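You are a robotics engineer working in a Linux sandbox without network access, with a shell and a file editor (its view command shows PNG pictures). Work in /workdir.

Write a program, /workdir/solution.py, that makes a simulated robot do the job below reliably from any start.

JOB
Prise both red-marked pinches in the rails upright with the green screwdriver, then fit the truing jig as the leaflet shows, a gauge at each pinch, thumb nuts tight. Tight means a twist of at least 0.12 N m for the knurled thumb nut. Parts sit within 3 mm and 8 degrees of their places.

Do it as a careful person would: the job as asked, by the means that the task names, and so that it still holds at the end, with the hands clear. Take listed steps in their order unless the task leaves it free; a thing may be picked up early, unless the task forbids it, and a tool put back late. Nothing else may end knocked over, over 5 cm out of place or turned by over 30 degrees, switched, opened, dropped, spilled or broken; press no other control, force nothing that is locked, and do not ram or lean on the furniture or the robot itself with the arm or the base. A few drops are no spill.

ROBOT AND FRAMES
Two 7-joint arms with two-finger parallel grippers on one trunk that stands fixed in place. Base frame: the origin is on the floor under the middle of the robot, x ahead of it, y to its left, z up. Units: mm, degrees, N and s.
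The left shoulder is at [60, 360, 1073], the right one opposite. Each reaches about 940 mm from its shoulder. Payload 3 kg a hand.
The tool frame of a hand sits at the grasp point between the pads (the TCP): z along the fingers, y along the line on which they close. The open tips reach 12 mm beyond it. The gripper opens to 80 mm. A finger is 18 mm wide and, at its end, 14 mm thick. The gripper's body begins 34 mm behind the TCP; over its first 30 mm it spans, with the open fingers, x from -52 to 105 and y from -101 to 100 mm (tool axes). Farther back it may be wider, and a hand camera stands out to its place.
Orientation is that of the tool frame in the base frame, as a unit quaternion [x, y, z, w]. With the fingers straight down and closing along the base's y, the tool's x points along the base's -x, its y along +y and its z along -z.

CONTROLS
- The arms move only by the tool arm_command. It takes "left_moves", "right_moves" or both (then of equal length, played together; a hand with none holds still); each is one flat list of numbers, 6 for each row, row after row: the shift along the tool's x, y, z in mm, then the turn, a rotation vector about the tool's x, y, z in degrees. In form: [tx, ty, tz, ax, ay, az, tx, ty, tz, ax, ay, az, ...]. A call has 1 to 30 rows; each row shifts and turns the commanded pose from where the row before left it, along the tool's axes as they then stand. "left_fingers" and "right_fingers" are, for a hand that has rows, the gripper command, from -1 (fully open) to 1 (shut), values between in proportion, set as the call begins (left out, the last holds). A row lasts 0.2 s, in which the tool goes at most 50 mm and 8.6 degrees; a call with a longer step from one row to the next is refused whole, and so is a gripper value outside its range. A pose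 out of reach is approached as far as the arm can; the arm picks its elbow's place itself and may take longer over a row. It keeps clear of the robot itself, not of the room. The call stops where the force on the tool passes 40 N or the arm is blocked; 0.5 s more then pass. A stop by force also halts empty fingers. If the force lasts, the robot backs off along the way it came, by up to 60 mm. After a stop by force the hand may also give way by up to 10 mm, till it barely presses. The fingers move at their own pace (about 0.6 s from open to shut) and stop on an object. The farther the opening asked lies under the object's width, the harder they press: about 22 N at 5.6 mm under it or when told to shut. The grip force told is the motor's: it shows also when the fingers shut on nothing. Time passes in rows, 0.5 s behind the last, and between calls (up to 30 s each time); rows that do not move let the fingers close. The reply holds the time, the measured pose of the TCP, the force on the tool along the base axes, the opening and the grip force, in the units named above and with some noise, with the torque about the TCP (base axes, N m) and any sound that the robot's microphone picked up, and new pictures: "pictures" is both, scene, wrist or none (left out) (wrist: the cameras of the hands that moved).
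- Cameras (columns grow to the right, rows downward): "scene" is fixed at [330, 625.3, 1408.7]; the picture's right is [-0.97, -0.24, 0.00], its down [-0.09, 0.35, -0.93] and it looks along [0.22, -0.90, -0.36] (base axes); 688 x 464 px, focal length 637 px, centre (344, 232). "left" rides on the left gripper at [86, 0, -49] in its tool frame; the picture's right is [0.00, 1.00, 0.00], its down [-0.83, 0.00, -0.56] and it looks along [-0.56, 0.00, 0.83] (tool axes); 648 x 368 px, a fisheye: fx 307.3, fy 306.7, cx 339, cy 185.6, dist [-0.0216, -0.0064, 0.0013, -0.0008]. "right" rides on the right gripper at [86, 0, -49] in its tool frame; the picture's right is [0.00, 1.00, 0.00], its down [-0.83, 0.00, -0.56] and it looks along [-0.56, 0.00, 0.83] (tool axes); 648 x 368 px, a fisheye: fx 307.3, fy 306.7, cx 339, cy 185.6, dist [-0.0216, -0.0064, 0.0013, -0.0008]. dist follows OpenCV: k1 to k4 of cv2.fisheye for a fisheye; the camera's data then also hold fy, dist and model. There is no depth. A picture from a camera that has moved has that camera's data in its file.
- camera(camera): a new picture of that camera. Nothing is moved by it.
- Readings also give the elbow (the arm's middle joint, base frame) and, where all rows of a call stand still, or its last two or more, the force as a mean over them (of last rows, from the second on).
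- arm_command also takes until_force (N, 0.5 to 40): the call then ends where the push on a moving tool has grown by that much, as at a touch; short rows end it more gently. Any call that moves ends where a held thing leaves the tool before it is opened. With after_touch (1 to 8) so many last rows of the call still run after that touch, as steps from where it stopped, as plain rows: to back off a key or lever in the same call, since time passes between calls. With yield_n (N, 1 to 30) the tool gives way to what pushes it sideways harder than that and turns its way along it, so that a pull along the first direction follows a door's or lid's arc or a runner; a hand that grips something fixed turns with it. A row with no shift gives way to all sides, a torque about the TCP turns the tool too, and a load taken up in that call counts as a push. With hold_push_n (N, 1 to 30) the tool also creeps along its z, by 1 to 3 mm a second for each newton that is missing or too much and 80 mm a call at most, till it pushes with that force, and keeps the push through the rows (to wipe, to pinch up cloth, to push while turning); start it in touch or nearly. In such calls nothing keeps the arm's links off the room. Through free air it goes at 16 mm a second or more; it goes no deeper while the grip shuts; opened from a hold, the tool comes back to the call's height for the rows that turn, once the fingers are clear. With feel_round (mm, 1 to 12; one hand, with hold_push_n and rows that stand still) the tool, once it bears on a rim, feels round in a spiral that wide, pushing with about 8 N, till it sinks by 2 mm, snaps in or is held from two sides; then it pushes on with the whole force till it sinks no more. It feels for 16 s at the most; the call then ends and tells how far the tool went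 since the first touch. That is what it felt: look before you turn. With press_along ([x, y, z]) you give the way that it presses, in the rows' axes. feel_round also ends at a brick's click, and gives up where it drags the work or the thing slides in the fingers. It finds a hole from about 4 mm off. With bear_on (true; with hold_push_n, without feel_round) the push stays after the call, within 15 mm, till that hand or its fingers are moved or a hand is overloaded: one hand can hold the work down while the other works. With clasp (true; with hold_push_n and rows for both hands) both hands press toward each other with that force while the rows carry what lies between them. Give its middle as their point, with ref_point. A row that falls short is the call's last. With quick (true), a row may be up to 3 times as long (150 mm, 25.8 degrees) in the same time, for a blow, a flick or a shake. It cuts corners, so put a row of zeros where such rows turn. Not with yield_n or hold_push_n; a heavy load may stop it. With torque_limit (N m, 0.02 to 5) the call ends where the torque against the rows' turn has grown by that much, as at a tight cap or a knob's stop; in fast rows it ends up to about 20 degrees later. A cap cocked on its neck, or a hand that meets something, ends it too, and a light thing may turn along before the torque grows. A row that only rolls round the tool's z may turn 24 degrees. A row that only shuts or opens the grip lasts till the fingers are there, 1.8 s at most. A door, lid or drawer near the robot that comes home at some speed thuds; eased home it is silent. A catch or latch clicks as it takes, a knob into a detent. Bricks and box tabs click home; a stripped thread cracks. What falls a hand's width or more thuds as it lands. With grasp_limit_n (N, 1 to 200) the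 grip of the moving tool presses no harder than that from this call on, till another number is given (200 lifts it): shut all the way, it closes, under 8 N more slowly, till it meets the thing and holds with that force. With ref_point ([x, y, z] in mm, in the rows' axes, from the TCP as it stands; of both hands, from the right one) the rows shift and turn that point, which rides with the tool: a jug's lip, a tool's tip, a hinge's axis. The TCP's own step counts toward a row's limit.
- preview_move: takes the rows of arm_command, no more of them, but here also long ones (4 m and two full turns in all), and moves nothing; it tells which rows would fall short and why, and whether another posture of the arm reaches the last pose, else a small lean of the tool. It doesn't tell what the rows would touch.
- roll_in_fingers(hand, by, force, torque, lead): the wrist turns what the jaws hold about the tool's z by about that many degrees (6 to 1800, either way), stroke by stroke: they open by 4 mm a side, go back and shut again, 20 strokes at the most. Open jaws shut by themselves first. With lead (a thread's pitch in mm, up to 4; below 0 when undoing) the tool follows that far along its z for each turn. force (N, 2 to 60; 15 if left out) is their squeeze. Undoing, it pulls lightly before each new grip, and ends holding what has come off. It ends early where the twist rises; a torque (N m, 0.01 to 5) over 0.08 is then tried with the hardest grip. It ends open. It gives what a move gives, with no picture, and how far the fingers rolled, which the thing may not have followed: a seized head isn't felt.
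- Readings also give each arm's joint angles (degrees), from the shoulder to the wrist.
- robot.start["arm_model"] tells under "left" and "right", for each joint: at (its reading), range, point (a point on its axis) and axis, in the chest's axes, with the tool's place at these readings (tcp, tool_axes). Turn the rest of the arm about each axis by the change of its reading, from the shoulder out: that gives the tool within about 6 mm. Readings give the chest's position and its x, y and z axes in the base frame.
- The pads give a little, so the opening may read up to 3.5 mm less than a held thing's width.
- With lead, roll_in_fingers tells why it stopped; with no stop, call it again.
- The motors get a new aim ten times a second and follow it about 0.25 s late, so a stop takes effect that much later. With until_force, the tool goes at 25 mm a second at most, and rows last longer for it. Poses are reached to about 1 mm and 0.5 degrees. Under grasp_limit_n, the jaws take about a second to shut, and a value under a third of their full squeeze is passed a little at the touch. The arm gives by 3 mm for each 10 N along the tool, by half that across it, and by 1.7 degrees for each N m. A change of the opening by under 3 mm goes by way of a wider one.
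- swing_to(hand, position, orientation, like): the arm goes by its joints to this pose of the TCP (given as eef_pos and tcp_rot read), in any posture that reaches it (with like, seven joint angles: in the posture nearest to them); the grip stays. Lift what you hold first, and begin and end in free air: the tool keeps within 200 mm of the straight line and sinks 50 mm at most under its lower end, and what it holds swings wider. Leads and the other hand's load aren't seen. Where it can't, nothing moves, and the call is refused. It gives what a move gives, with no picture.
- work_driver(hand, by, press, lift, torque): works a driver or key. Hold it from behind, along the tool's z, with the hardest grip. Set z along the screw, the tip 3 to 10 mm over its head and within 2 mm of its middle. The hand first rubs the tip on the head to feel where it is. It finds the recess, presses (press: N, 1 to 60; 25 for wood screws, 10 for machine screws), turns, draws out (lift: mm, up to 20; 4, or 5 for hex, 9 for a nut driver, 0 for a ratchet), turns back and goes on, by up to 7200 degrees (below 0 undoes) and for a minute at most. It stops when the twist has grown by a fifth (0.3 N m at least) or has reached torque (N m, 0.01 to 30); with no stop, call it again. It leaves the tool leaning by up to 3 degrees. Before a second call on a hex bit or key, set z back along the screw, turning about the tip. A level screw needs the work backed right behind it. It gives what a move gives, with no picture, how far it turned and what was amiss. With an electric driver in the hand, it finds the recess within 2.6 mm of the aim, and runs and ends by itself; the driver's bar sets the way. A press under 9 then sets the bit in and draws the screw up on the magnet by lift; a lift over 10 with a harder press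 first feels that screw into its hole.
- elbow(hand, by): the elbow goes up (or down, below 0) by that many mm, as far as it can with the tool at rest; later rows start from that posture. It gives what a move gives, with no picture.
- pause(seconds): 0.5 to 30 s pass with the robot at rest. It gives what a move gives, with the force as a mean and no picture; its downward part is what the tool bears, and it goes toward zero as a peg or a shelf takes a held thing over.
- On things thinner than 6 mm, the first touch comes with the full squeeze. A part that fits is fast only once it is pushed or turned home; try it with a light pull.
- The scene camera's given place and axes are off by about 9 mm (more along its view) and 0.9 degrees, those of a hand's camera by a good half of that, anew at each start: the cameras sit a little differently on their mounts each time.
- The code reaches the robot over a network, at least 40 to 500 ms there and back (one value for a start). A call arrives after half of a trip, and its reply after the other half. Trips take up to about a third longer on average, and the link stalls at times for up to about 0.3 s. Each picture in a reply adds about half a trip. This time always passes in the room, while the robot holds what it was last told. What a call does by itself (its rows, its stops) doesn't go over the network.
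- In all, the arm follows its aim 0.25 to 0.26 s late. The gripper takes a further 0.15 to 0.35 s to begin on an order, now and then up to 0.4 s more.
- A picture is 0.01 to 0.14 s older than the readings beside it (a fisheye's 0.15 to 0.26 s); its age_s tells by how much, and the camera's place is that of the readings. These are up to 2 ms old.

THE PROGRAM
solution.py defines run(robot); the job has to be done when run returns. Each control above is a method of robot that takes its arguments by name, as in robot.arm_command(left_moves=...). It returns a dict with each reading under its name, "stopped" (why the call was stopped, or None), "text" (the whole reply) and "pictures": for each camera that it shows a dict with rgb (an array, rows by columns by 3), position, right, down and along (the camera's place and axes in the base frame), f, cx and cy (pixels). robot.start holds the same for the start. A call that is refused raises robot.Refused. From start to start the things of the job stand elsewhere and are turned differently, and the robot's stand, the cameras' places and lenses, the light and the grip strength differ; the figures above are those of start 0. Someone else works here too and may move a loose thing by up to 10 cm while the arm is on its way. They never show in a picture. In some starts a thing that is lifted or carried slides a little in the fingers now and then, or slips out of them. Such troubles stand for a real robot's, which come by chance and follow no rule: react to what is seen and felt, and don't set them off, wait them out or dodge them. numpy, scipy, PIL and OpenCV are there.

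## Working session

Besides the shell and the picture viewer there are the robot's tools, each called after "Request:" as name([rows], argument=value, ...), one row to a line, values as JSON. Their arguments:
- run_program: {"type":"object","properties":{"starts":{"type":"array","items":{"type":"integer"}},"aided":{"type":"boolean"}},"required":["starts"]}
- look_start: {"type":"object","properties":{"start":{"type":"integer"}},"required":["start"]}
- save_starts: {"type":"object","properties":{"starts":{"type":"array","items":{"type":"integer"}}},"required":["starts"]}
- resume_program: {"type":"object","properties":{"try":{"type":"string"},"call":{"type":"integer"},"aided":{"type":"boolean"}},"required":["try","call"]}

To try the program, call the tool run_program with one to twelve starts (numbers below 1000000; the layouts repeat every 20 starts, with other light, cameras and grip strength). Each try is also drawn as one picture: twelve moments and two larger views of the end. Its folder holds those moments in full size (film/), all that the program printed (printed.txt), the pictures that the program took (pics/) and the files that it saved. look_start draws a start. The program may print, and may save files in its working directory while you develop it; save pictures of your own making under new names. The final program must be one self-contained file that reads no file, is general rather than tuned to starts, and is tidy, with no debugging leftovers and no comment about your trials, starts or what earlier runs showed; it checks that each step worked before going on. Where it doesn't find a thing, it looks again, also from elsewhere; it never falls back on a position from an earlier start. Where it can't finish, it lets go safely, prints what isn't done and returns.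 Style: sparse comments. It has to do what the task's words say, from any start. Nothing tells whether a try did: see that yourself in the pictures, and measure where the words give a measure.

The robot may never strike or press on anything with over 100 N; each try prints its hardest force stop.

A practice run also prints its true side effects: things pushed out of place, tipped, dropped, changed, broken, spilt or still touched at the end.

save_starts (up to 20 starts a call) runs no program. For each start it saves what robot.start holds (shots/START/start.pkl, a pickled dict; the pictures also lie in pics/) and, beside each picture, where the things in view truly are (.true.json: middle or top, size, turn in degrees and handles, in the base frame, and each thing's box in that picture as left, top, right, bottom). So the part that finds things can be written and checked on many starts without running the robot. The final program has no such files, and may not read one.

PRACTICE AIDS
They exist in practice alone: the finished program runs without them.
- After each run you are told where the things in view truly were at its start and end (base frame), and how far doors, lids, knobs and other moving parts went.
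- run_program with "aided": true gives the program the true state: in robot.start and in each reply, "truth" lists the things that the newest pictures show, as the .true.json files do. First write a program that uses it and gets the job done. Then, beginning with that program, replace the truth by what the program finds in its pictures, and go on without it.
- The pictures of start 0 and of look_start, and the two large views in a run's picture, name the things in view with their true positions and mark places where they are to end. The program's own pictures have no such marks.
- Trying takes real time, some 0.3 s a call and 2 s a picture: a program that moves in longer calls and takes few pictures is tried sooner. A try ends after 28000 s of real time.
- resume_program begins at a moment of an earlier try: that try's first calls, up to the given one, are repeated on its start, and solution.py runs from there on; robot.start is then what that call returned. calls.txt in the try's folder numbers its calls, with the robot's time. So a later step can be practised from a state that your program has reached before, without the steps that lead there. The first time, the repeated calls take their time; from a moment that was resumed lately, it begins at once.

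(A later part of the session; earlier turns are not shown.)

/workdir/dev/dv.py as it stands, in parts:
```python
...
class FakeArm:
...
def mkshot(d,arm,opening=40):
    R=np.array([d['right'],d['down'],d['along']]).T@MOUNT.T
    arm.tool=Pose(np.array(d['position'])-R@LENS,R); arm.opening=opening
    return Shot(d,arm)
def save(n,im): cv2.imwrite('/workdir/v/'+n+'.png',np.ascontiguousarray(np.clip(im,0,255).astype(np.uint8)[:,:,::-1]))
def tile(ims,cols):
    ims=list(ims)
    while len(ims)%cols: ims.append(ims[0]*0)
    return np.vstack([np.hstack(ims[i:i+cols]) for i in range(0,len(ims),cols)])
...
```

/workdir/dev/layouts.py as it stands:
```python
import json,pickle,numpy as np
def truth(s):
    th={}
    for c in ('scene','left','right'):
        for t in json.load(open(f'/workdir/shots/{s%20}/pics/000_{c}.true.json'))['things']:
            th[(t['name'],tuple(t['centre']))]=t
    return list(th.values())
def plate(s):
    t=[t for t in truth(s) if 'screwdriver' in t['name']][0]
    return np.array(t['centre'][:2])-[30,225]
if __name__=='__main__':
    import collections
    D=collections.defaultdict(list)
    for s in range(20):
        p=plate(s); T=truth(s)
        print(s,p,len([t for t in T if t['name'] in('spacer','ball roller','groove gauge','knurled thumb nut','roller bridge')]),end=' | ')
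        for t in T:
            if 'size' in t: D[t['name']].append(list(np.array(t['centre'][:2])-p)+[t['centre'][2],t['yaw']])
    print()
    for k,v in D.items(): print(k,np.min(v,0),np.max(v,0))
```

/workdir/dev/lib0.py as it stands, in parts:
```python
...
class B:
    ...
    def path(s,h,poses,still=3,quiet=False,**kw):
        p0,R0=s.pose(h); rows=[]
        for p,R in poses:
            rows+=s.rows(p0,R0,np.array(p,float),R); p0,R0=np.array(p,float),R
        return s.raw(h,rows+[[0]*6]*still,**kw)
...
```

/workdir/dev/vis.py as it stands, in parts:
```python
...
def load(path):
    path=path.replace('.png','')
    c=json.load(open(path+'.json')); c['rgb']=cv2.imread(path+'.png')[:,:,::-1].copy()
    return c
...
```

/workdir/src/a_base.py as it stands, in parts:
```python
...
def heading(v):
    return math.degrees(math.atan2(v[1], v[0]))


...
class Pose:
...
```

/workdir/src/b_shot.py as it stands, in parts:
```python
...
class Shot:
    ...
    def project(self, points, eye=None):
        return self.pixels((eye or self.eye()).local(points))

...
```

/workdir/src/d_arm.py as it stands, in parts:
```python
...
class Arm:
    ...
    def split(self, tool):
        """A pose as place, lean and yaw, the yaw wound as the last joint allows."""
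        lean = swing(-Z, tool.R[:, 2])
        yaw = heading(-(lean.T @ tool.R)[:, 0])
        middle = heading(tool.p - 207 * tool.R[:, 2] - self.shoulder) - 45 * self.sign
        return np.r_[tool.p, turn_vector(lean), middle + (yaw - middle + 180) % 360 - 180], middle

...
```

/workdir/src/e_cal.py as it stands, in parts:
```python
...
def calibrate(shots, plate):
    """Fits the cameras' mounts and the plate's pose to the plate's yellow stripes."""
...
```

Request:
run_program(starts=[20,21,22,23,25,26,27,28,30,31], aided=true)

```text
start 20: the program ran to its end; ended at 219 s after 189 calls; force stops 0; side effects: none; picture: runs/013_start20/film.png
truly, at the start (base frame, mm): groove gauge middle [630.0, -203.0, 979.0], turned -90.0 degrees; groove gauge middle [630.0, -273.0, 979.0], turned -90.0 degrees; spacer middle [507.0, -335.0, 964.0], turned -8.0 degrees; spacer middle [622.0, -327.0, 964.0], turned -18.0 degrees; ball roller middle [564.0, -50.0, 979.0], turned -6.0 degrees; ball roller middle [552.0, -149.0, 973.0], turned -148.0 degrees; spacer middle [624.0, -61.0, 976.0], turned -53.0 degrees; spacer middle [492.0, -183.0, 983.0], turned 177.0 degrees; roller bridge middle [500.0, 1.0, 964.0], turned 147.0 degrees; knurled thumb nut middle [470.0, -235.0, 971.0], turned -50.0 degrees; knurled thumb nut middle [547.0, -338.0, 967.0], turned -14.0 degrees; green flat screwdriver middle [620.0, 225.0, 1070.0], turned 47.0 degrees; near pinched rail middle [588.0, 85.0, 982.0], turned to 18.0 degrees (shut -2.0, open 24.0); far pinched rail middle [592.0, -85.0, 982.0], turned to 18.0 degrees (shut -2.0, open 24.0); jig parts board middle [568.0, -238.0, 972.0], turned -90.0 degrees; jig leaflet middle [785.0, -20.0, 1093.0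], turned -90.0 degrees
truly, at the end (base frame, mm): groove gauge middle [630.0, -203.0, 979.0], turned -90.0 degrees; groove gauge middle [630.0, -273.0, 979.0], turned -90.0 degrees; spacer middle [507.0, -335.0, 964.0], turned -8.0 degrees; spacer middle [622.0, -327.0, 964.0], turned -18.0 degrees; ball roller middle [564.0, -50.0, 979.0], turned -6.0 degrees; ball roller middle [552.0, -149.0, 973.0], turned -148.0 degrees; spacer middle [624.0, -61.0, 976.0], turned -53.0 degrees; spacer middle [492.0, -183.0, 983.0], turned 177.0 degrees; roller bridge middle [500.0, 1.0, 964.0], turned 147.0 degrees; knurled thumb nut middle [470.0, -235.0, 971.0], turned -50.0 degrees; knurled thumb nut middle [547.0, -338.0, 967.0], turned -14.0 degrees; green flat screwdriver middle [620.0, 225.0, 1070.0], turned 47.0 degrees
truly, parts that move: near pinched rail turns from -2 (shut) to 24 (open) degrees: 18 at the start, 18 to 18 on the way, 18 at the end; far pinched rail turns from -2 (shut) to 24 (open) degrees: 18 at the start, 18 to 18 on the way, 18 at the end; top tool cabinet drawer slides from 0 (shut) to 375 (open) mm: 0 at the start, 0 to 0 on the way, 0 at the end; vice jaw slides from 0 (shut) to 80 (open) mm: 0 at the start, 0 to 0 on the way, 0 at the end; vice screw bar turns from 0 (shut) to 200 (open) degrees: 0 at the start, 0 to 0 on the way, 0 at the end; second tool cabinet drawer slides from 0 (shut) to 375 (open) mm: 0 at the start, 0 to 0 on the way, 0 at the end

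start 21: the program ran to its end; ended at 190 s after 180 calls; force stops 0; side effects: none; picture: runs/013_start21/film.png
truly, at the start (base frame, mm): groove gauge middle [564.0, -209.0, 979.0], turned -89.0 degrees; groove gauge middle [565.0, -279.0, 979.0], turned -89.0 degrees; spacer middle [459.0, -58.0, 964.0], turned -67.0 degrees; spacer middle [447.0, -7.0, 964.0], turned -162.0 degrees; ball roller middle [402.0, -287.0, 980.0], turned -96.0 degrees; ball roller middle [587.0, -334.0, 970.0], turned 27.0 degrees; spacer middle [461.0, -124.0, 964.0], turned 110.0 degrees; spacer middle [429.0, -335.0, 964.0], turned 109.0 degrees; roller bridge middle [441.0, 111.0, 964.0], turned 169.0 degrees; knurled thumb nut middle [548.0, -155.0, 971.0], turned -171.0 degrees; knurled thumb nut middle [525.0, -280.0, 986.0], turned -89.0 degrees; green flat screwdriver middle [570.0, 225.0, 1070.0], turned 47.0 degrees; near pinched rail middle [538.0, 85.0, 982.0], turned to 18.0 degrees (shut -2.0, open 24.0); jig leaflet middle [734.0, -9.0, 1093.0], turned -91.0 degrees; far pinched rail middle [542.0, -85.0, 982.0], turned to 18.0 degrees (shut -2.0, open 24.0); jig parts board middle [503.0, -245.0, 972.0], turned -89.0 degrees
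truly, at the end (base frame, mm): groove gauge middle [564.0, -209.0, 979.0], turned -89.0 degrees; groove gauge middle [565.0, -279.0, 979.0], turned -89.0 degrees; spacer middle [459.0, -58.0, 964.0], turned -67.0 degrees; spacer middle [447.0, -7.0, 964.0], turned -162.0 degrees; ball roller middle [402.0, -287.0, 980.0], turned -96.0 degrees; ball roller middle [587.0, -334.0, 970.0], turned 27.0 degrees; spacer middle [461.0, -124.0, 964.0], turned 110.0 degrees; spacer middle [429.0, -335.0, 964.0], turned 109.0 degrees; roller bridge middle [441.0, 111.0, 964.0], turned 169.0 degrees; knurled thumb nut middle [548.0, -155.0, 971.0], turned -171.0 degrees; knurled thumb nut middle [525.0, -280.0, 986.0], turned -89.0 degrees; green flat screwdriver middle [570.0, 225.0, 1070.0], turned 47.0 degrees; jig parts board middle [503.0, -245.0, 972.0], turned -89.0 degrees
truly, parts that move: near pinched rail turns from -2 (shut) to 24 (open) degrees: 18 at the start, 18 to 18 on the way, 18 at the end; far pinched rail turns from -2 (shut) to 24 (open) degrees: 18 at the start, 18 to 18 on the way, 18 at the end; top tool cabinet drawer slides from 0 (shut) to 375 (open) mm: 0 at the start, 0 to 0 on the way, 0 at the end; second tool cabinet drawer slides from 0 (shut) to 375 (open) mm: 0 at the start, 0 to 0 on the way, 0 at the end; vice jaw slides from 0 (shut) to 80 (open) mm: 0 at the start, 0 to 0 on the way, 0 at the end; bottom right small parts cabinet drawer slides from 0 (shut) to 125 (open) mm: 0 at the start, 0 to 0 on the way, 0 at the end
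skip left sur [-114.  250.  121.] 1.26 [30. 50.]
skip right sur [-134. -230.  121.] 1.34 [30. 50.]
skip right sur [-104. -340.  121.] 1.38 [30. 50.]

start 22: the program ran to its end; ended at 192 s after 187 calls; force stops 0; side effects: none; picture: runs/013_start22/film.png
truly, at the start (base frame, mm): groove gauge middle [617.0, -326.0, 979.0], turned -89.0 degrees; groove gauge middle [690.0, -422.0, 973.0], turned -43.0 degrees; spacer middle [509.0, -164.0, 964.0], turned 108.0 degrees; spacer middle [654.0, -128.0, 964.0], turned 114.0 degrees; ball roller middle [621.0, -30.0, 977.0], turned -61.0 degrees; ball roller middle [502.0, -66.0, 965.0], turned 25.0 degrees; spacer middle [461.0, -226.0, 964.0], turned -110.0 degrees; spacer middle [598.0, -440.0, 964.0], turned -25.0 degrees; roller bridge middle [507.0, 29.0, 964.0], turned -121.0 degrees; knurled thumb nut middle [562.0, -357.0, 986.0], turned 34.0 degrees; knurled thumb nut middle [578.0, -397.0, 986.0], turned -89.0 degrees; green flat screwdriver middle [620.0, 125.0, 1070.0], turned 47.0 degrees; near pinched rail middle [588.0, -15.0, 982.0], turned to 18.0 degrees (shut -2.0, open 24.0); jig parts board middle [556.0, -362.0, 972.0], turned -89.0 degrees; far pinched rail middle [592.0, -185.0, 982.0], turned to 18.0 degrees (shut -2.0, open 24.0); jig leaflet middle [784.0, -132.0, 1093.0], turned -91.0 degrees
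truly, at the end (base frame, mm): groove gauge middle [617.0, -326.0, 979.0], turned -89.0 degrees; groove gauge middle [690.0, -422.0, 973.0], turned -43.0 degrees; spacer middle [509.0, -164.0, 964.0], turned 108.0 degrees; spacer middle [654.0, -128.0, 964.0], turned 114.0 degrees; ball roller middle [621.0, -30.0, 977.0], turned -61.0 degrees; ball roller middle [502.0, -66.0, 965.0], turned 25.0 degrees; spacer middle [461.0, -226.0, 964.0], turned -110.0 degrees; spacer middle [598.0, -440.0, 964.0], turned -25.0 degrees; roller bridge middle [507.0, 29.0, 964.0], turned -121.0 degrees; knurled thumb nut middle [562.0, -357.0, 986.0], turned 34.0 degrees; knurled thumb nut middle [578.0, -397.0, 986.0], turned -89.0 degrees; vice jaw middle [358.0, 500.0, 970.0], slid to 0.0 (shut 0.0, open 80.0); jig parts board middle [556.0, -362.0, 972.0], turned -89.0 degrees
truly, parts that move: near pinched rail turns from -2 (shut) to 24 (open) degrees: 18 at the start, 18 to 18 on the way, 18 at the end; far pinched rail turns from -2 (shut) to 24 (open) degrees: 18 at the start, 18 to 18 on the way, 18 at the end; top tool cabinet drawer slides from 0 (shut) to 375 (open) mm: 0 at the start, 0 to 0 on the way, 0 at the end; vice jaw slides from 0 (shut) to 80 (open) mm: 0 at the start, 0 to 0 on the way, 0 at the end; second tool cabinet drawer slides from 0 (shut) to 375 (open) mm: 0 at the start, 0 to 0 on the way, 0 at the end; vice screw bar turns from 0 (shut) to 200 (open) degrees: 0 at the start, 0 to 0 on the way, 0 at the end; bottom right small parts cabinet drawer slides from 0 (shut) to 125 (open) mm: 0 at the start, 0 to 0 on the way, 0 at the end; third tool cabinet drawer slides from 0 (shut) to 375 (open) mm: 0 at the start, 0 to 0 on the way, 0 at the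 end
skip right sur [-134. -230.  121.] 1.19 [30. 50.]

start 23: the program ran to its end; ended at 211 s after 165 calls; force stops 0; side effects: none; picture: runs/013_start23/film.png
truly, at the start (base frame, mm): groove gauge middle [480.0, -203.0, 979.0], turned -90.0 degrees; groove gauge middle [463.0, -324.0, 973.0], turned -14.0 degrees; spacer middle [315.0, 142.0, 964.0], turned 32.0 degrees; spacer middle [339.0, 23.0, 964.0], turned -169.0 degrees; ball roller middle [375.0, 103.0, 965.0], turned 26.0 degrees; ball roller middle [467.0, 39.0, 979.0], turned -94.0 degrees; spacer middle [514.0, -199.0, 964.0], turned -94.0 degrees; spacer middle [323.0, -314.0, 964.0], turned 146.0 degrees; roller bridge middle [405.0, 244.0, 964.0], turned 5.0 degrees; knurled thumb nut middle [376.0, -144.0, 967.0], turned 117.0 degrees; knurled thumb nut middle [403.0, -319.0, 967.0], turned -150.0 degrees; green flat screwdriver middle [470.0, 225.0, 1070.0], turned 47.0 degrees; near pinched rail middle [438.0, 85.0, 982.0], turned to 18.0 degrees (shut -2.0, open 24.0); jig leaflet middle [635.0, -20.0, 1093.0], turned -90.0 degrees; far pinched rail middle [442.0, -85.0, 982.0], turned to 18.0 degrees (shut -2.0, open 24.0); jig parts board middle [418.0, -238.0, 972.0], turned -90.0 degrees
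truly, at the end (base frame, mm): groove gauge middle [480.0, -203.0, 979.0], turned -90.0 degrees; groove gauge middle [463.0, -324.0, 973.0], turned -14.0 degrees; spacer middle [315.0, 142.0, 964.0], turned 32.0 degrees; spacer middle [339.0, 23.0, 964.0], turned -169.0 degrees; ball roller middle [375.0, 103.0, 965.0], turned 26.0 degrees; ball roller middle [467.0, 39.0, 979.0], turned -94.0 degrees; spacer middle [514.0, -199.0, 964.0], turned -94.0 degrees; spacer middle [323.0, -314.0, 964.0], turned 146.0 degrees; roller bridge middle [405.0, 244.0, 964.0], turned 5.0 degrees; knurled thumb nut middle [376.0, -144.0, 967.0], turned 117.0 degrees; knurled thumb nut middle [403.0, -319.0, 967.0], turned -150.0 degrees; green flat screwdriver middle [470.0, 225.0, 1070.0], turned 47.0 degrees; jig parts board middle [418.0, -238.0, 972.0], turned -90.0 degrees
truly, parts that move: near pinched rail turns from -2 (shut) to 24 (open) degrees: 18 at the start, 18 to 18 on the way, 18 at the end; far pinched rail turns from -2 (shut) to 24 (open) degrees: 18 at the start, 18 to 18 on the way, 18 at the end; top tool cabinet drawer slides from 0 (shut) to 375 (open) mm: 0 at the start, 0 to 0 on the way, 0 at the end; second tool cabinet drawer slides from 0 (shut) to 375 (open) mm: 0 at the start, 0 to 0 on the way, 0 at the end; vice jaw slides from 0 (shut) to 80 (open) mm: 0 at the start, 0 to 0 on the way, 0 at the end
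skip left sur [-134.  130.  121.] 1.3 [30. 50.]
skip left sur [-114.  250.  121.] 1.95 [30. 50.]
no views {'name': 'roller bridge', 'centre': [405.0, 244.0, 964.0], 'size': [24.0, 72.0, 9.0], 'yaw': 5.0, 'tilt': 0, 'foot_top_z': [960.0, 969.0]}
skip right sur [-134. -230.  121.] 1.95 [30. 50.]
skip right sur [-104. -340.  121.] 2.13 [30. 50.]
skip right sur [  16. -330.  121.] 1.19 [30. 50.]

start 25: the program ran to its end; ended at 185 s after 171 calls; force stops 0; side effects: none; picture: runs/013_start25/film.png
truly, at the start (base frame, mm): groove gauge middle [630.0, -203.0, 979.0], turned -90.0 degrees; groove gauge middle [686.0, -328.0, 973.0], turned -111.0 degrees; spacer middle [461.0, -183.0, 964.0], turned 93.0 degrees; spacer middle [671.0, -85.0, 964.0], turned 141.0 degrees; ball roller middle [472.0, -123.0, 965.0], turned 17.0 degrees; ball roller middle [455.0, -319.0, 972.0], turned -164.0 degrees; spacer middle [708.0, -267.0, 964.0], turned 18.0 degrees; spacer middle [544.0, -337.0, 964.0], turned -18.0 degrees; roller bridge middle [519.0, 237.0, 964.0], turned 100.0 degrees; knurled thumb nut middle [570.0, -174.0, 986.0], turned -53.0 degrees; knurled thumb nut middle [590.0, -341.0, 967.0], turned -52.0 degrees; green flat screwdriver middle [620.0, 225.0, 1070.0], turned 47.0 degrees; near pinched rail middle [588.0, 85.0, 982.0], turned to 18.0 degrees (shut -2.0, open 24.0); jig parts board middle [568.0, -238.0, 972.0], turned -90.0 degrees; jig leaflet middle [785.0, -20.0, 1093.0], turned -90.0 degrees; top tool cabinet drawer middle [571.0, -20.0, 872.0], slid to 0.0 (shut 0.0, open 375.0)
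truly, at the end (base frame, mm): groove gauge middle [630.0, -203.0, 979.0], turned -90.0 degrees; groove gauge middle [686.0, -328.0, 973.0], turned -111.0 degrees; spacer middle [461.0, -183.0, 964.0], turned 93.0 degrees; spacer middle [671.0, -85.0, 964.0], turned 141.0 degrees; ball roller middle [472.0, -123.0, 965.0], turned 17.0 degrees; ball roller middle [455.0, -319.0, 972.0], turned -164.0 degrees; spacer middle [708.0, -267.0, 964.0], turned 18.0 degrees; spacer middle [544.0, -337.0, 964.0], turned -18.0 degrees; roller bridge middle [519.0, 237.0, 964.0], turned 100.0 degrees; knurled thumb nut middle [570.0, -174.0, 986.0], turned -53.0 degrees; knurled thumb nut middle [590.0, -341.0, 967.0], turned -52.0 degrees; green flat screwdriver middle [620.0, 225.0, 1070.0], turned 47.0 degrees; jig parts board middle [568.0, -238.0, 972.0], turned -90.0 degrees
truly, parts that move: near pinched rail turns from -2 (shut) to 24 (open) degrees: 18 at the start, 18 to 18 on the way, 18 at the end; top tool cabinet drawer slides from 0 (shut) to 375 (open) mm: 0 at the start, 0 to 0 on the way, 0 at the end; far pinched rail turns from -2 (shut) to 24 (open) degrees: 18 at the start, 18 to 18 on the way, 18 at the end; second tool cabinet drawer slides from 0 (shut) to 375 (open) mm: 0 at the start, 0 to 0 on the way, 0 at the end; vice jaw slides from 0 (shut) to 80 (open) mm: 0 at the start, 0 to 0 on the way, 0 at the end; vice screw bar turns from 0 (shut) to 200 (open) degrees: 0 at the start, 0 to 0 on the way, 0 at the end; third tool cabinet drawer slides from 0 (shut) to 375 (open) mm: 0 at the start, 0 to 0 on the way, 0 at the end
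no views {'name': 'roller bridge', 'centre': [519.0, 237.0, 964.0], 'size': [24.0, 72.0, 9.0], 'yaw': 100.0, 'tilt': 0, 'foot_top_z': [960.0, 969.0]}
no views {'name': 'spacer', 'centre': [708.0, -267.0, 964.0], 'size': [20.0, 20.0, 8.0], 'yaw': 18.0, 'tilt': 0, 'foot_top_z': [960.0, 968.0]}

start 26: the program ran to its end; ended at 163 s after 166 calls; force stops 0; side effects: none; picture: runs/013_start26/film.png
truly, at the start (base frame, mm): groove gauge middle [480.0, -203.0, 979.0], turned -90.0 degrees; groove gauge middle [591.0, -302.0, 973.0], turned 89.0 degrees; spacer middle [368.0, 156.0, 964.0], turned 143.0 degrees; spacer middle [380.0, -141.0, 964.0], turned 103.0 degrees; ball roller middle [500.0, -100.0, 972.0], turned -109.0 degrees; ball roller middle [499.0, -41.0, 972.0], turned 117.0 degrees; spacer middle [348.0, -342.0, 964.0], turned 159.0 degrees; spacer middle [523.0, -263.0, 964.0], turned 90.0 degrees; roller bridge middle [377.0, 227.0, 964.0], turned -54.0 degrees; knurled thumb nut middle [440.0, -203.0, 986.0], turned -90.0 degrees; knurled thumb nut middle [531.0, -337.0, 967.0], turned 27.0 degrees; green flat screwdriver middle [470.0, 225.0, 1070.0], turned 47.0 degrees; near pinched rail middle [438.0, 85.0, 982.0], turned to 18.0 degrees (shut -2.0, open 24.0); jig leaflet middle [635.0, -20.0, 1093.0], turned -90.0 degrees; far pinched rail middle [442.0, -85.0, 982.0], turned to 18.0 degrees (shut -2.0, open 24.0); jig parts board middle [418.0, -238.0, 972.0], turned -90.0 degrees
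truly, at the end (base frame, mm): groove gauge middle [480.0, -203.0, 979.0], turned -90.0 degrees; groove gauge middle [591.0, -302.0, 973.0], turned 89.0 degrees; spacer middle [368.0, 156.0, 964.0], turned 143.0 degrees; spacer middle [380.0, -141.0, 964.0], turned 103.0 degrees; ball roller middle [500.0, -100.0, 972.0], turned -109.0 degrees; ball roller middle [499.0, -41.0, 972.0], turned 117.0 degrees; spacer middle [348.0, -342.0, 964.0], turned 159.0 degrees; spacer middle [523.0, -263.0, 964.0], turned 90.0 degrees; roller bridge middle [377.0, 227.0, 964.0], turned -54.0 degrees; knurled thumb nut middle [440.0, -203.0, 986.0], turned -90.0 degrees; knurled thumb nut middle [531.0, -337.0, 967.0], turned 27.0 degrees; green flat screwdriver middle [470.0, 225.0, 1070.0], turned 47.0 degrees; jig parts board middle [418.0, -238.0, 972.0], turned -90.0 degrees
truly, parts that move: near pinched rail turns from -2 (shut) to 24 (open) degrees: 18 at the start, 18 to 18 on the way, 18 at the end; far pinched rail turns from -2 (shut) to 24 (open) degrees: 18 at the start, 18 to 18 on the way, 18 at the end; top tool cabinet drawer slides from 0 (shut) to 375 (open) mm: 0 at the start, 0 to 0 on the way, 0 at the end; second tool cabinet drawer slides from 0 (shut) to 375 (open) mm: 0 at the start, 0 to 0 on the way, 0 at the end; bottom right small parts cabinet drawer slides from 0 (shut) to 125 (open) mm: 0 at the start, 0 to 0 on the way, 0 at the end; middle right small parts cabinet drawer slides from 0 (shut) to 125 (open) mm: 0 at the start, 0 to 0 on the way, 0 at the end; bottom third small parts cabinet drawer slides from 0 (shut) to 125 (open) mm: 0 at the start, 0 to 0 on the way, 0 at the end
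skip left sur [-134.  130.  121.] 1.3 [30. 50.]
skip left sur [-114.  250.  121.] 1.95 [30. 50.]
no views {'name': 'roller bridge', 'centre': [377.0, 227.0, 964.0], 'size': [24.0, 72.0, 9.0], 'yaw': -54.0, 'tilt': 0, 'foot_top_z': [960.0, 969.0]}
skip right sur [-134. -230.  121.] 1.95 [30. 50.]
skip right sur [-104. -340.  121.] 2.13 [30. 50.]
skip right sur [  16. -330.  121.] 1.19 [30. 50.]

start 27: the program ran to its end; ended at 179 s after 169 calls; force stops 0; side effects: none; picture: runs/013_start27/film.png
truly, at the start (base frame, mm): groove gauge middle [562.0, -190.0, 973.0], turned 108.0 degrees; groove gauge middle [515.0, -347.0, 979.0], turned -93.0 degrees; spacer middle [378.0, -76.0, 964.0], turned 31.0 degrees; spacer middle [402.0, -223.0, 964.0], turned 25.0 degrees; ball roller middle [419.0, -26.0, 965.0], turned -163.0 degrees; ball roller middle [612.0, -343.0, 965.0], turned -3.0 degrees; spacer middle [512.0, 35.0, 976.0], turned -48.0 degrees; spacer middle [365.0, -382.0, 964.0], turned -72.0 degrees; roller bridge middle [416.0, 184.0, 964.0], turned 6.0 degrees; knurled thumb nut middle [431.0, -132.0, 971.0], turned -89.0 degrees; knurled thumb nut middle [413.0, -340.0, 986.0], turned -46.0 degrees; green flat screwdriver middle [520.0, 175.0, 1070.0], turned 47.0 degrees; near pinched rail middle [488.0, 35.0, 982.0], turned to 18.0 degrees (shut -2.0, open 24.0); jig leaflet middle [685.0, -70.0, 1093.0], turned -90.0 degrees; jig parts board middle [454.0, -309.0, 972.0], turned -93.0 degrees; far pinched rail middle [492.0, -135.0, 982.0], turned to 18.0 degrees (shut -2.0, open 24.0)
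truly, at the end (base frame, mm): groove gauge middle [562.0, -190.0, 973.0], turned 108.0 degrees; groove gauge middle [515.0, -347.0, 979.0], turned -93.0 degrees; spacer middle [395.0, -148.0, 964.0], turned 31.0 degrees; spacer middle [402.0, -223.0, 964.0], turned 25.0 degrees; ball roller middle [419.0, -26.0, 965.0], turned -163.0 degrees; ball roller middle [612.0, -343.0, 965.0], turned -3.0 degrees; spacer middle [512.0, 35.0, 976.0], turned -48.0 degrees; spacer middle [365.0, -382.0, 964.0], turned -72.0 degrees; roller bridge middle [416.0, 184.0, 964.0], turned 6.0 degrees; knurled thumb nut middle [431.0, -132.0, 971.0], turned -89.0 degrees; knurled thumb nut middle [413.0, -340.0, 986.0], turned -46.0 degrees; green flat screwdriver middle [520.0, 175.0, 1070.0], turned 47.0 degrees; jig parts board middle [454.0, -309.0, 972.0], turned -93.0 degrees
truly, parts that move: near pinched rail turns from -2 (shut) to 24 (open) degrees: 18 at the start, 18 to 18 on the way, 18 at the end; far pinched rail turns from -2 (shut) to 24 (open) degrees: 18 at the start, 18 to 18 on the way, 18 at the end; top tool cabinet drawer slides from 0 (shut) to 375 (open) mm: 0 at the start, 0 to 0 on the way, 0 at the end; second tool cabinet drawer slides from 0 (shut) to 375 (open) mm: 0 at the start, 0 to 0 on the way, 0 at the end; vice jaw slides from 0 (shut) to 80 (open) mm: 0 at the start, 0 to 0 on the way, 0 at the end; bottom right small parts cabinet drawer slides from 0 (shut) to 125 (open) mm: 0 at the start, 0 to 0 on the way, 0 at the end
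skip left sur [-114.  250.  121.] 1.4 [30. 50.]
no views {'name': 'roller bridge', 'centre': [416.0, 184.0, 964.0], 'size': [24.0, 72.0, 9.0], 'yaw': 6.0, 'tilt': 0, 'foot_top_z': [960.0, 969.0]}
skip right sur [-124.  -90.  121.] 1.09 [30. 50.]
skip right sur [-134. -230.  121.] 1.89 [30. 50.]
skip right sur [-104. -340.  121.] 1.78 [30. 50.]

start 28: the program ran to its end; ended at 189 s after 181 calls; force stops 0; side effects: none; picture: runs/013_start28/film.png
truly, at the start (base frame, mm): groove gauge middle [616.0, -216.0, 973.0], turned 95.0 degrees; groove gauge middle [580.0, -273.0, 979.0], turned -90.0 degrees; spacer middle [408.0, -106.0, 964.0], turned 61.0 degrees; spacer middle [509.0, 13.0, 976.0], turned -80.0 degrees; ball roller middle [458.0, 41.0, 965.0], turned -56.0 degrees; ball roller middle [603.0, -143.0, 965.0], turned 172.0 degrees; spacer middle [566.0, -26.0, 976.0], turned -114.0 degrees; spacer middle [645.0, -280.0, 964.0], turned 27.0 degrees; roller bridge middle [424.0, 205.0, 964.0], turned -31.0 degrees; knurled thumb nut middle [521.0, -119.0, 981.0], turned 85.0 degrees; knurled thumb nut middle [502.0, -297.0, 986.0], turned 176.0 degrees; green flat screwdriver middle [570.0, 225.0, 1070.0], turned 47.0 degrees; near pinched rail middle [538.0, 85.0, 982.0], turned to 18.0 degrees (shut -2.0, open 24.0); far pinched rail middle [542.0, -85.0, 982.0], turned to 18.0 degrees (shut -2.0, open 24.0); jig leaflet middle [735.0, -20.0, 1093.0], turned -90.0 degrees; jig parts board middle [518.0, -238.0, 972.0], turned -90.0 degrees
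truly, at the end (base frame, mm): groove gauge middle [616.0, -216.0, 973.0], turned 95.0 degrees; groove gauge middle [580.0, -273.0, 979.0], turned -90.0 degrees; spacer middle [408.0, -106.0, 964.0], turned 61.0 degrees; spacer middle [509.0, 13.0, 976.0], turned -80.0 degrees; ball roller middle [458.0, 41.0, 965.0], turned -56.0 degrees; ball roller middle [603.0, -143.0, 965.0], turned 172.0 degrees; spacer middle [566.0, -26.0, 976.0], turned -114.0 degrees; spacer middle [645.0, -280.0, 964.0], turned 27.0 degrees; roller bridge middle [424.0, 205.0, 964.0], turned -31.0 degrees; knurled thumb nut middle [521.0, -119.0, 981.0], turned 85.0 degrees; knurled thumb nut middle [502.0, -297.0, 986.0], turned 176.0 degrees; green flat screwdriver middle [570.0, 225.0, 1070.0], turned 47.0 degrees; jig parts board middle [518.0, -238.0, 972.0], turned -90.0 degrees
truly, parts that move: near pinched rail turns from -2 (shut) to 24 (open) degrees: 18 at the start, 18 to 18 on the way, 18 at the end; far pinched rail turns from -2 (shut) to 24 (open) degrees: 18 at the start, 18 to 18 on the way, 18 at the end; top tool cabinet drawer slides from 0 (shut) to 375 (open) mm: 0 at the start, 0 to 0 on the way, 0 at the end; second tool cabinet drawer slides from 0 (shut) to 375 (open) mm: 0 at the start, 0 to 0 on the way, 0 at the end; third tool cabinet drawer slides from 0 (shut) to 375 (open) mm: 0 at the start, 0 to 0 on the way, 0 at the end; vice jaw slides from 0 (shut) to 80 (open) mm: 0 at the start, 0 to 0 on the way, 0 at the end; vice screw bar turns from 0 (shut) to 200 (open) degrees: 0 at the start, 0 to 0 on the way, 0 at the end
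skip left sur [-114.  250.  121.] 1.26 [30. 50.]
skip right sur [-134. -230.  121.] 1.34 [30. 50.]
skip right sur [-104. -340.  121.] 1.38 [30. 50.]

start 30: the program ran to its end; ended at 164 s after 171 calls; force stops 0; side effects: none; picture: runs/013_start30/film.png
truly, at the start (base frame, mm): groove gauge middle [590.0, -206.0, 979.0], turned -93.0 degrees; groove gauge middle [586.0, -276.0, 979.0], turned -93.0 degrees; spacer middle [429.0, -205.0, 964.0], turned -55.0 degrees; spacer middle [653.0, -266.0, 964.0], turned -12.0 degrees; ball roller middle [471.0, -110.0, 965.0], turned -28.0 degrees; ball roller middle [597.0, -87.0, 972.0], turned 9.0 degrees; spacer middle [565.0, -27.0, 976.0], turned -92.0 degrees; spacer middle [610.0, -332.0, 964.0], turned 19.0 degrees; roller bridge middle [445.0, -11.0, 964.0], turned -170.0 degrees; knurled thumb nut middle [517.0, -232.0, 986.0], turned -135.0 degrees; knurled thumb nut middle [550.0, -319.0, 967.0], turned -106.0 degrees; green flat screwdriver middle [570.0, 225.0, 1070.0], turned 47.0 degrees; near pinched rail middle [538.0, 85.0, 982.0], turned to 18.0 degrees (shut -2.0, open 24.0); jig leaflet middle [735.0, -20.0, 1093.0], turned -90.0 degrees; far pinched rail middle [542.0, -85.0, 982.0], turned to 18.0 degrees (shut -2.0, open 24.0); top tool cabinet drawer middle [521.0, -20.0, 872.0], slid to 0.0 (shut 0.0, open 375.0)
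truly, at the end (base frame, mm): groove gauge middle [590.0, -206.0, 979.0], turned -93.0 degrees; groove gauge middle [586.0, -276.0, 979.0], turned -93.0 degrees; spacer middle [429.0, -205.0, 964.0], turned -55.0 degrees; spacer middle [653.0, -266.0, 964.0], turned -12.0 degrees; ball roller middle [471.0, -110.0, 965.0], turned -28.0 degrees; ball roller middle [597.0, -87.0, 972.0], turned 9.0 degrees; spacer middle [565.0, -27.0, 976.0], turned -92.0 degrees; spacer middle [610.0, -332.0, 964.0], turned 19.0 degrees; roller bridge middle [445.0, -11.0, 964.0], turned -170.0 degrees; knurled thumb nut middle [517.0, -232.0, 986.0], turned -135.0 degrees; knurled thumb nut middle [550.0, -319.0, 967.0], turned -106.0 degrees; green flat screwdriver middle [570.0, 225.0, 1070.0], turned 47.0 degrees; jig parts board middle [526.0, -238.0, 972.0], turned -93.0 degrees
truly, parts that move: near pinched rail turns from -2 (shut) to 24 (open) degrees: 18 at the start, 18 to 18 on the way, 18 at the end; far pinched rail turns from -2 (shut) to 24 (open) degrees: 18 at the start, 18 to 18 on the way, 18 at the end; top tool cabinet drawer slides from 0 (shut) to 375 (open) mm: 0 at the start, 0 to 0 on the way, 0 at the end; vice jaw slides from 0 (shut) to 80 (open) mm: 0 at the start, 0 to 0 on the way, 0 at the end; vice screw bar turns from 0 (shut) to 200 (open) degrees: 0 at the start, 0 to 0 on the way, 0 at the end; second tool cabinet drawer slides from 0 (shut) to 375 (open) mm: 0 at the start, 0 to 0 on the way, 0 at the end
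skip left sur [-114.  250.  121.] 1.26 [30. 50.]
skip right sur [-134. -230.  121.] 1.34 [30. 50.]
skip right sur [-104. -340.  121.] 1.38 [30. 50.]
no views {'name': 'spacer', 'centre': [653.0, -266.0, 964.0], 'size': [20.0, 20.0, 8.0], 'yaw': -12.0, 'tilt': 0, 'foot_top_z': [960.0, 968.0]}

start 31: the program ran to its end; ended at 248 s after 181 calls; force stops 0; side effects: none; picture: runs/013_start31/film.png
truly, at the start (base frame, mm): groove gauge middle [580.0, -253.0, 979.0], turned -90.0 degrees; groove gauge middle [580.0, -323.0, 979.0], turned -90.0 degrees; spacer middle [506.0, -152.0, 976.0], turned -139.0 degrees; spacer middle [509.0, 23.0, 976.0], turned -165.0 degrees; ball roller middle [430.0, 12.0, 965.0], turned 9.0 degrees; ball roller middle [654.0, -350.0, 965.0], turned 155.0 degrees; spacer middle [571.0, -142.0, 976.0], turned -102.0 degrees; spacer middle [422.0, -195.0, 964.0], turned -66.0 degrees; roller bridge middle [453.0, 63.0, 964.0], turned 122.0 degrees; knurled thumb nut middle [424.0, -236.0, 971.0], turned 96.0 degrees; knurled thumb nut middle [469.0, -383.0, 971.0], turned 1.0 degrees; green flat screwdriver middle [570.0, 175.0, 1070.0], turned 47.0 degrees; jig parts board middle [518.0, -288.0, 972.0], turned -90.0 degrees; near pinched rail middle [538.0, 35.0, 982.0], turned to 18.0 degrees (shut -2.0, open 24.0); far pinched rail middle [542.0, -135.0, 982.0], turned to 18.0 degrees (shut -2.0, open 24.0); jig leaflet middle [735.0, -70.0, 1093.0], turned -90.0 degrees
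truly, at the end (base frame, mm): groove gauge middle [580.0, -253.0, 979.0], turned -90.0 degrees; groove gauge middle [580.0, -323.0, 979.0], turned -90.0 degrees; spacer middle [506.0, -152.0, 976.0], turned -139.0 degrees; spacer middle [509.0, 23.0, 976.0], turned -165.0 degrees; ball roller middle [430.0, 12.0, 965.0], turned 9.0 degrees; ball roller middle [654.0, -350.0, 965.0], turned 155.0 degrees; spacer middle [571.0, -142.0, 976.0], turned -102.0 degrees; spacer middle [422.0, -195.0, 964.0], turned -66.0 degrees; roller bridge middle [453.0, 63.0, 964.0], turned 122.0 degrees; knurled thumb nut middle [424.0, -236.0, 971.0], turned 96.0 degrees; knurled thumb nut middle [469.0, -383.0, 971.0], turned 1.0 degrees; green flat screwdriver middle [570.0, 175.0, 1070.0], turned 47.0 degrees; jig parts board middle [518.0, -288.0, 972.0], turned -90.0 degrees
truly, parts that move: near pinched rail turns from -2 (shut) to 24 (open) degrees: 18 at the start, 18 to 18 on the way, 18 at the end; far pinched rail turns from -2 (shut) to 24 (open) degrees: 18 at the start, 18 to 18 on the way, 18 at the end; top tool cabinet drawer slides from 0 (shut) to 375 (open) mm: 0 at the start, 0 to 0 on the way, 0 at the end; second tool cabinet drawer slides from 0 (shut) to 375 (open) mm: 0 at the start, 0 to 0 on the way, 0 at the end; vice jaw slides from 0 (shut) to 80 (open) mm: 0 at the start, 0 to 0 on the way, 0 at the end; vice screw bar turns from 0 (shut) to 200 (open) degrees: 0 at the start, 0 to 0 on the way, 0 at the end; bottom right small parts cabinet drawer slides from 0 (shut) to 125 (open) mm: 0 at the start, 0 to 0 on the way, 0 at the end
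skip left sur [-114.  250.  121.] 1.05 [30. 50.]
skip right sur [-134. -230.  121.] 1.52 [30. 50.]
skip right sur [-104. -340.  121.] 1.37 [30. 50.]
```

```bash
cd /workdir; for d in runs/013_start*; do s=${d##*start}; cp $d/data.pkl data/d$s.pkl; done; du -sh data; cat >> dev/dv.py <<'E'
import layouts,os
def dataset(s,cal=True):
    D,T=pickle.load(open(f'/workdir/data/d{s}.pkl','rb'))
    A={h:FakeArm(h) for h in('left','right')}; S=[]
    for t,h,d,tr in D:
        d=dict(d); d['rgb']=cv2.imdecode(d['rgb'],1); x=mkshot(d,A[h],80); x.tag=t; x.truth=tr; S.append(x)
    o=np.r_[layouts.plate(s),972]; f=f'/workdir/data/cal{s}.pkl'
    if not cal: return S,Pose(o),T
    if not os.path.exists(f):
        plate,ok=calibrate([x for x in S if x.tag in('over','cal','sur')],Pose(o))
        print(s,ok,plate.p-o,round(heading(plate.R[:,0]),2),A['left'].mount,A['right'].mount)
        pickle.dump((plate.p,plate.R,A['left'].mount,A['right'].mount),open(f,'wb'))
    p,R,A['left'].mount,A['right'].mount=pickle.load(open(f,'rb'))
    return S,Pose(p-[0,0,.7],R),T
SETS=sorted(int(f.split('/d')[-1][:-4]) for f in glob.glob('/workdir/data/d[0-9]*.pkl'))
E
cd dev; cat > t3.py <<'E'
from dv import *
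ims=[]
for s in SETS:
    S,plate,T=dataset(s); x=[x for x in S if x.tag=='over'][0]; ims.append(np.rot90(x.rgb,2)[:,60:548])
save('a',tile(ims,4))
E
python t3.py
```

```text
224M	data
20 True [ 0.17 -0.15  1.01] -0.03 [ 1.43  2.43 -4.79 -0.58 -0.29  0.15] [ 3.68 -2.52 -1.56  0.43 -0.23 -0.32]
21 True [-0.19 -0.37  0.72] 0.03 [-6.39 -4.04  2.75 -0.34  0.27 -0.09] [ 0.99  1.37  5.31 -0.32  0.    0.29]
22 True [ 0.25 -0.4   0.89] -0.01 [-0.93 -4.31  3.49 -0.32  0.25 -0.61] [ -2.8    3.55 -12.9   -0.07  -0.16  -0.05]
23 True [-0.16  0.19  0.86] -0.0 [-0.47 -0.2  -1.74 -0.41  0.34 -0.04] [-2.87 -1.49  9.5  -0.33  0.19  0.05]
25 True [-0.19 -0.12  0.88] 0.06 [ 1.78 -0.95  1.25 -0.07 -0.01 -0.06] [ 2.99 -2.99  5.61  0.17  0.04  0.93]
26 True [-0.26  0.23  0.54] 0.03 [-1.38  6.21  6.45 -0.44  0.3   0.02] [ 0.64  3.35  7.05 -0.62 -0.47  0.01]
27 True [0.31 0.09 0.78] -0.01 [ 4.92  0.1   0.1  -0.59 -0.11  0.05] [-2.01  4.74 -1.09 -0.55  0.1  -0.19]
28 True [-0.11 -0.4   0.7 ] -0.05 [ 0.28 -4.39 14.12 -0.22 -0.1  -0.5 ] [-1.39  3.3  -6.88  0.38  0.38 -0.03]
30 True [ 0.23 -0.21  0.95] -0.01 [-1.17 -0.41 -3.42  0.03  0.45 -0.52] [ 2.12 -3.86 -5.92  0.07  0.19 -0.46]
31 True [0.26 0.62 0.86] 0.01 [-3.01  4.29  5.04 -0.24 -0.3  -0.11] [ 1.7   3.49 -7.29  0.18  0.08  0.17]
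```

View /workdir/v/a.png

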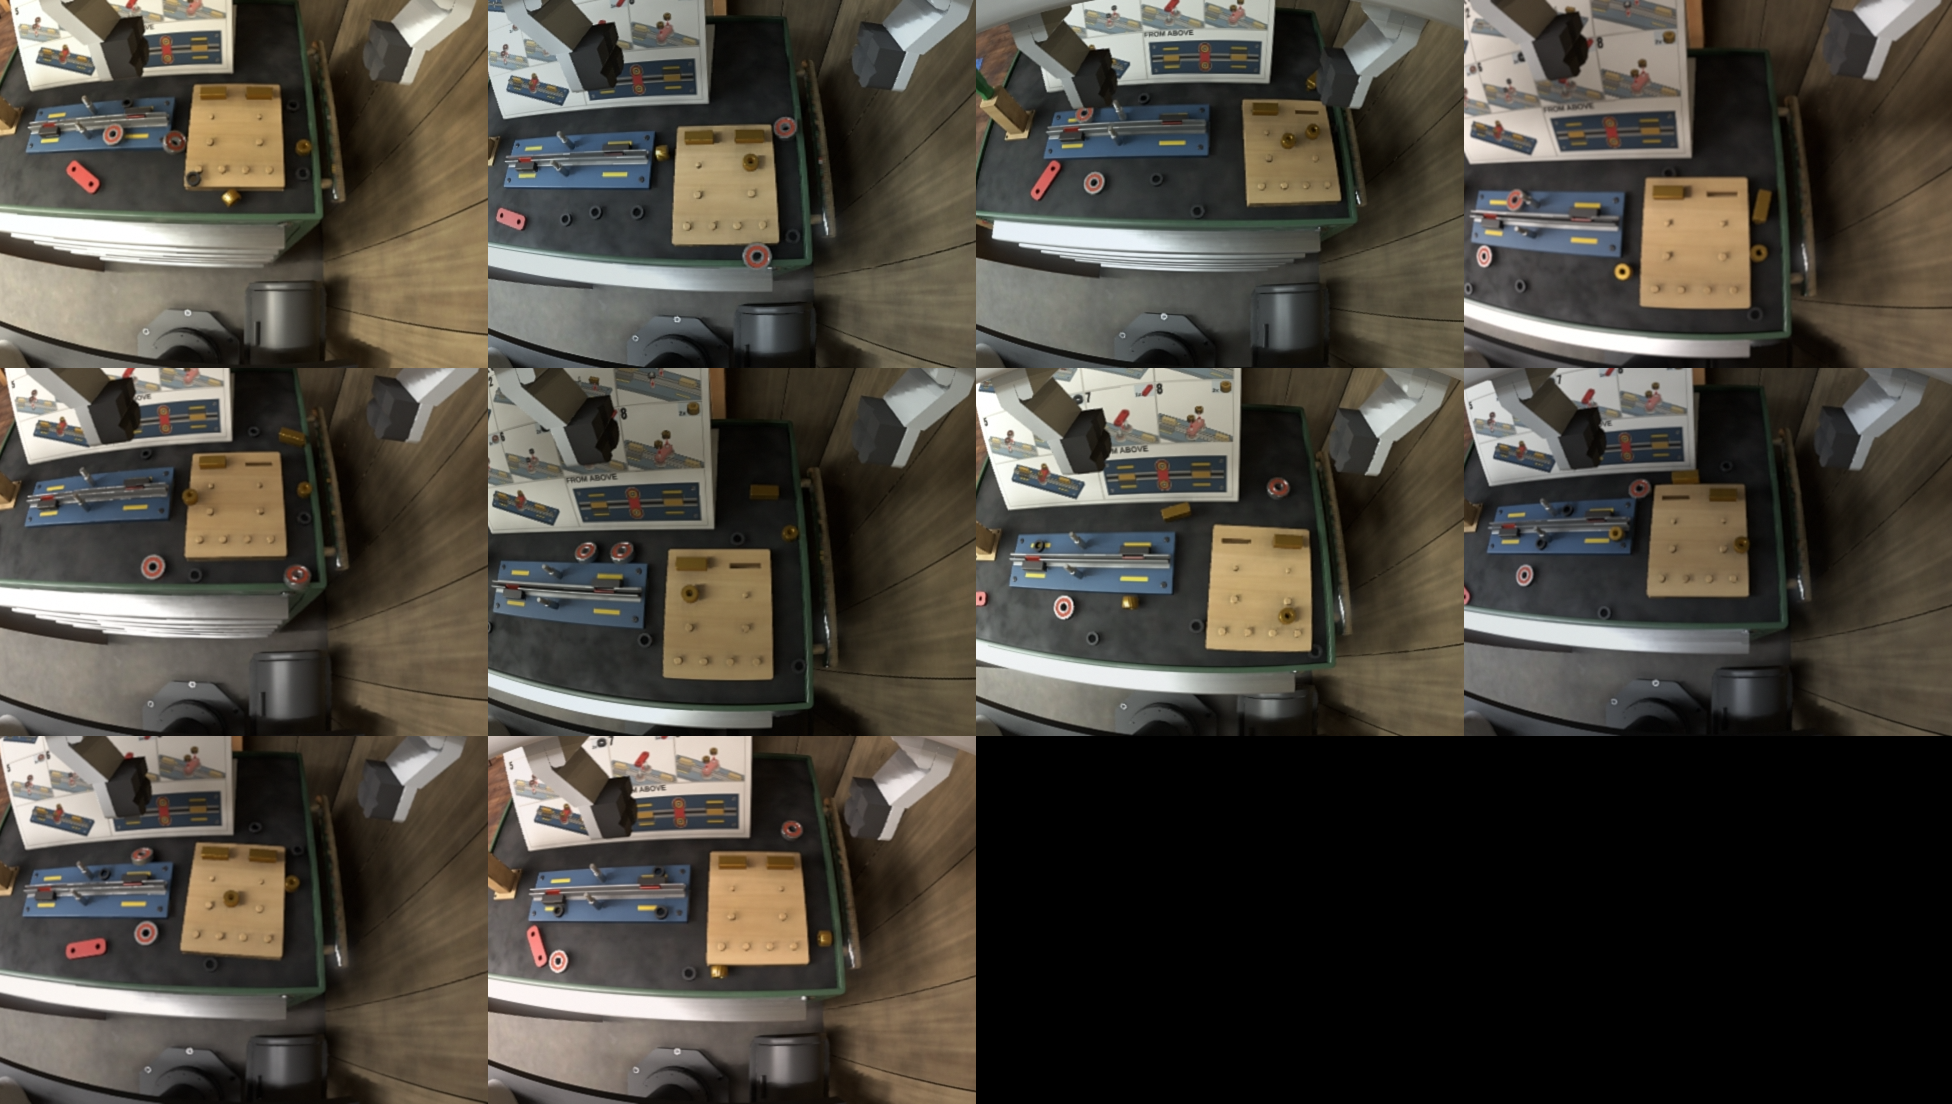

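```bash
cd /workdir/dev; cat > t4.py <<'E'
from dv import *
ims=[]
for s in (21,22,25,28,31):
    S,plate,T=dataset(s)
    for x in S:
        if x.tag[0]=='close' and 'bridge' not in x.tag[1]:
            u=x.project(np.array(x.tag[2])); ims.append(cv2.resize(np.rot90(cv2.getRectSubPix(x.rgb,(104,104),tuple(map(float,u))),2),None,fx=1.25,fy=1.25))
save('a',tile(ims,15))
E
python t4.py
```

```text
(no output)
```

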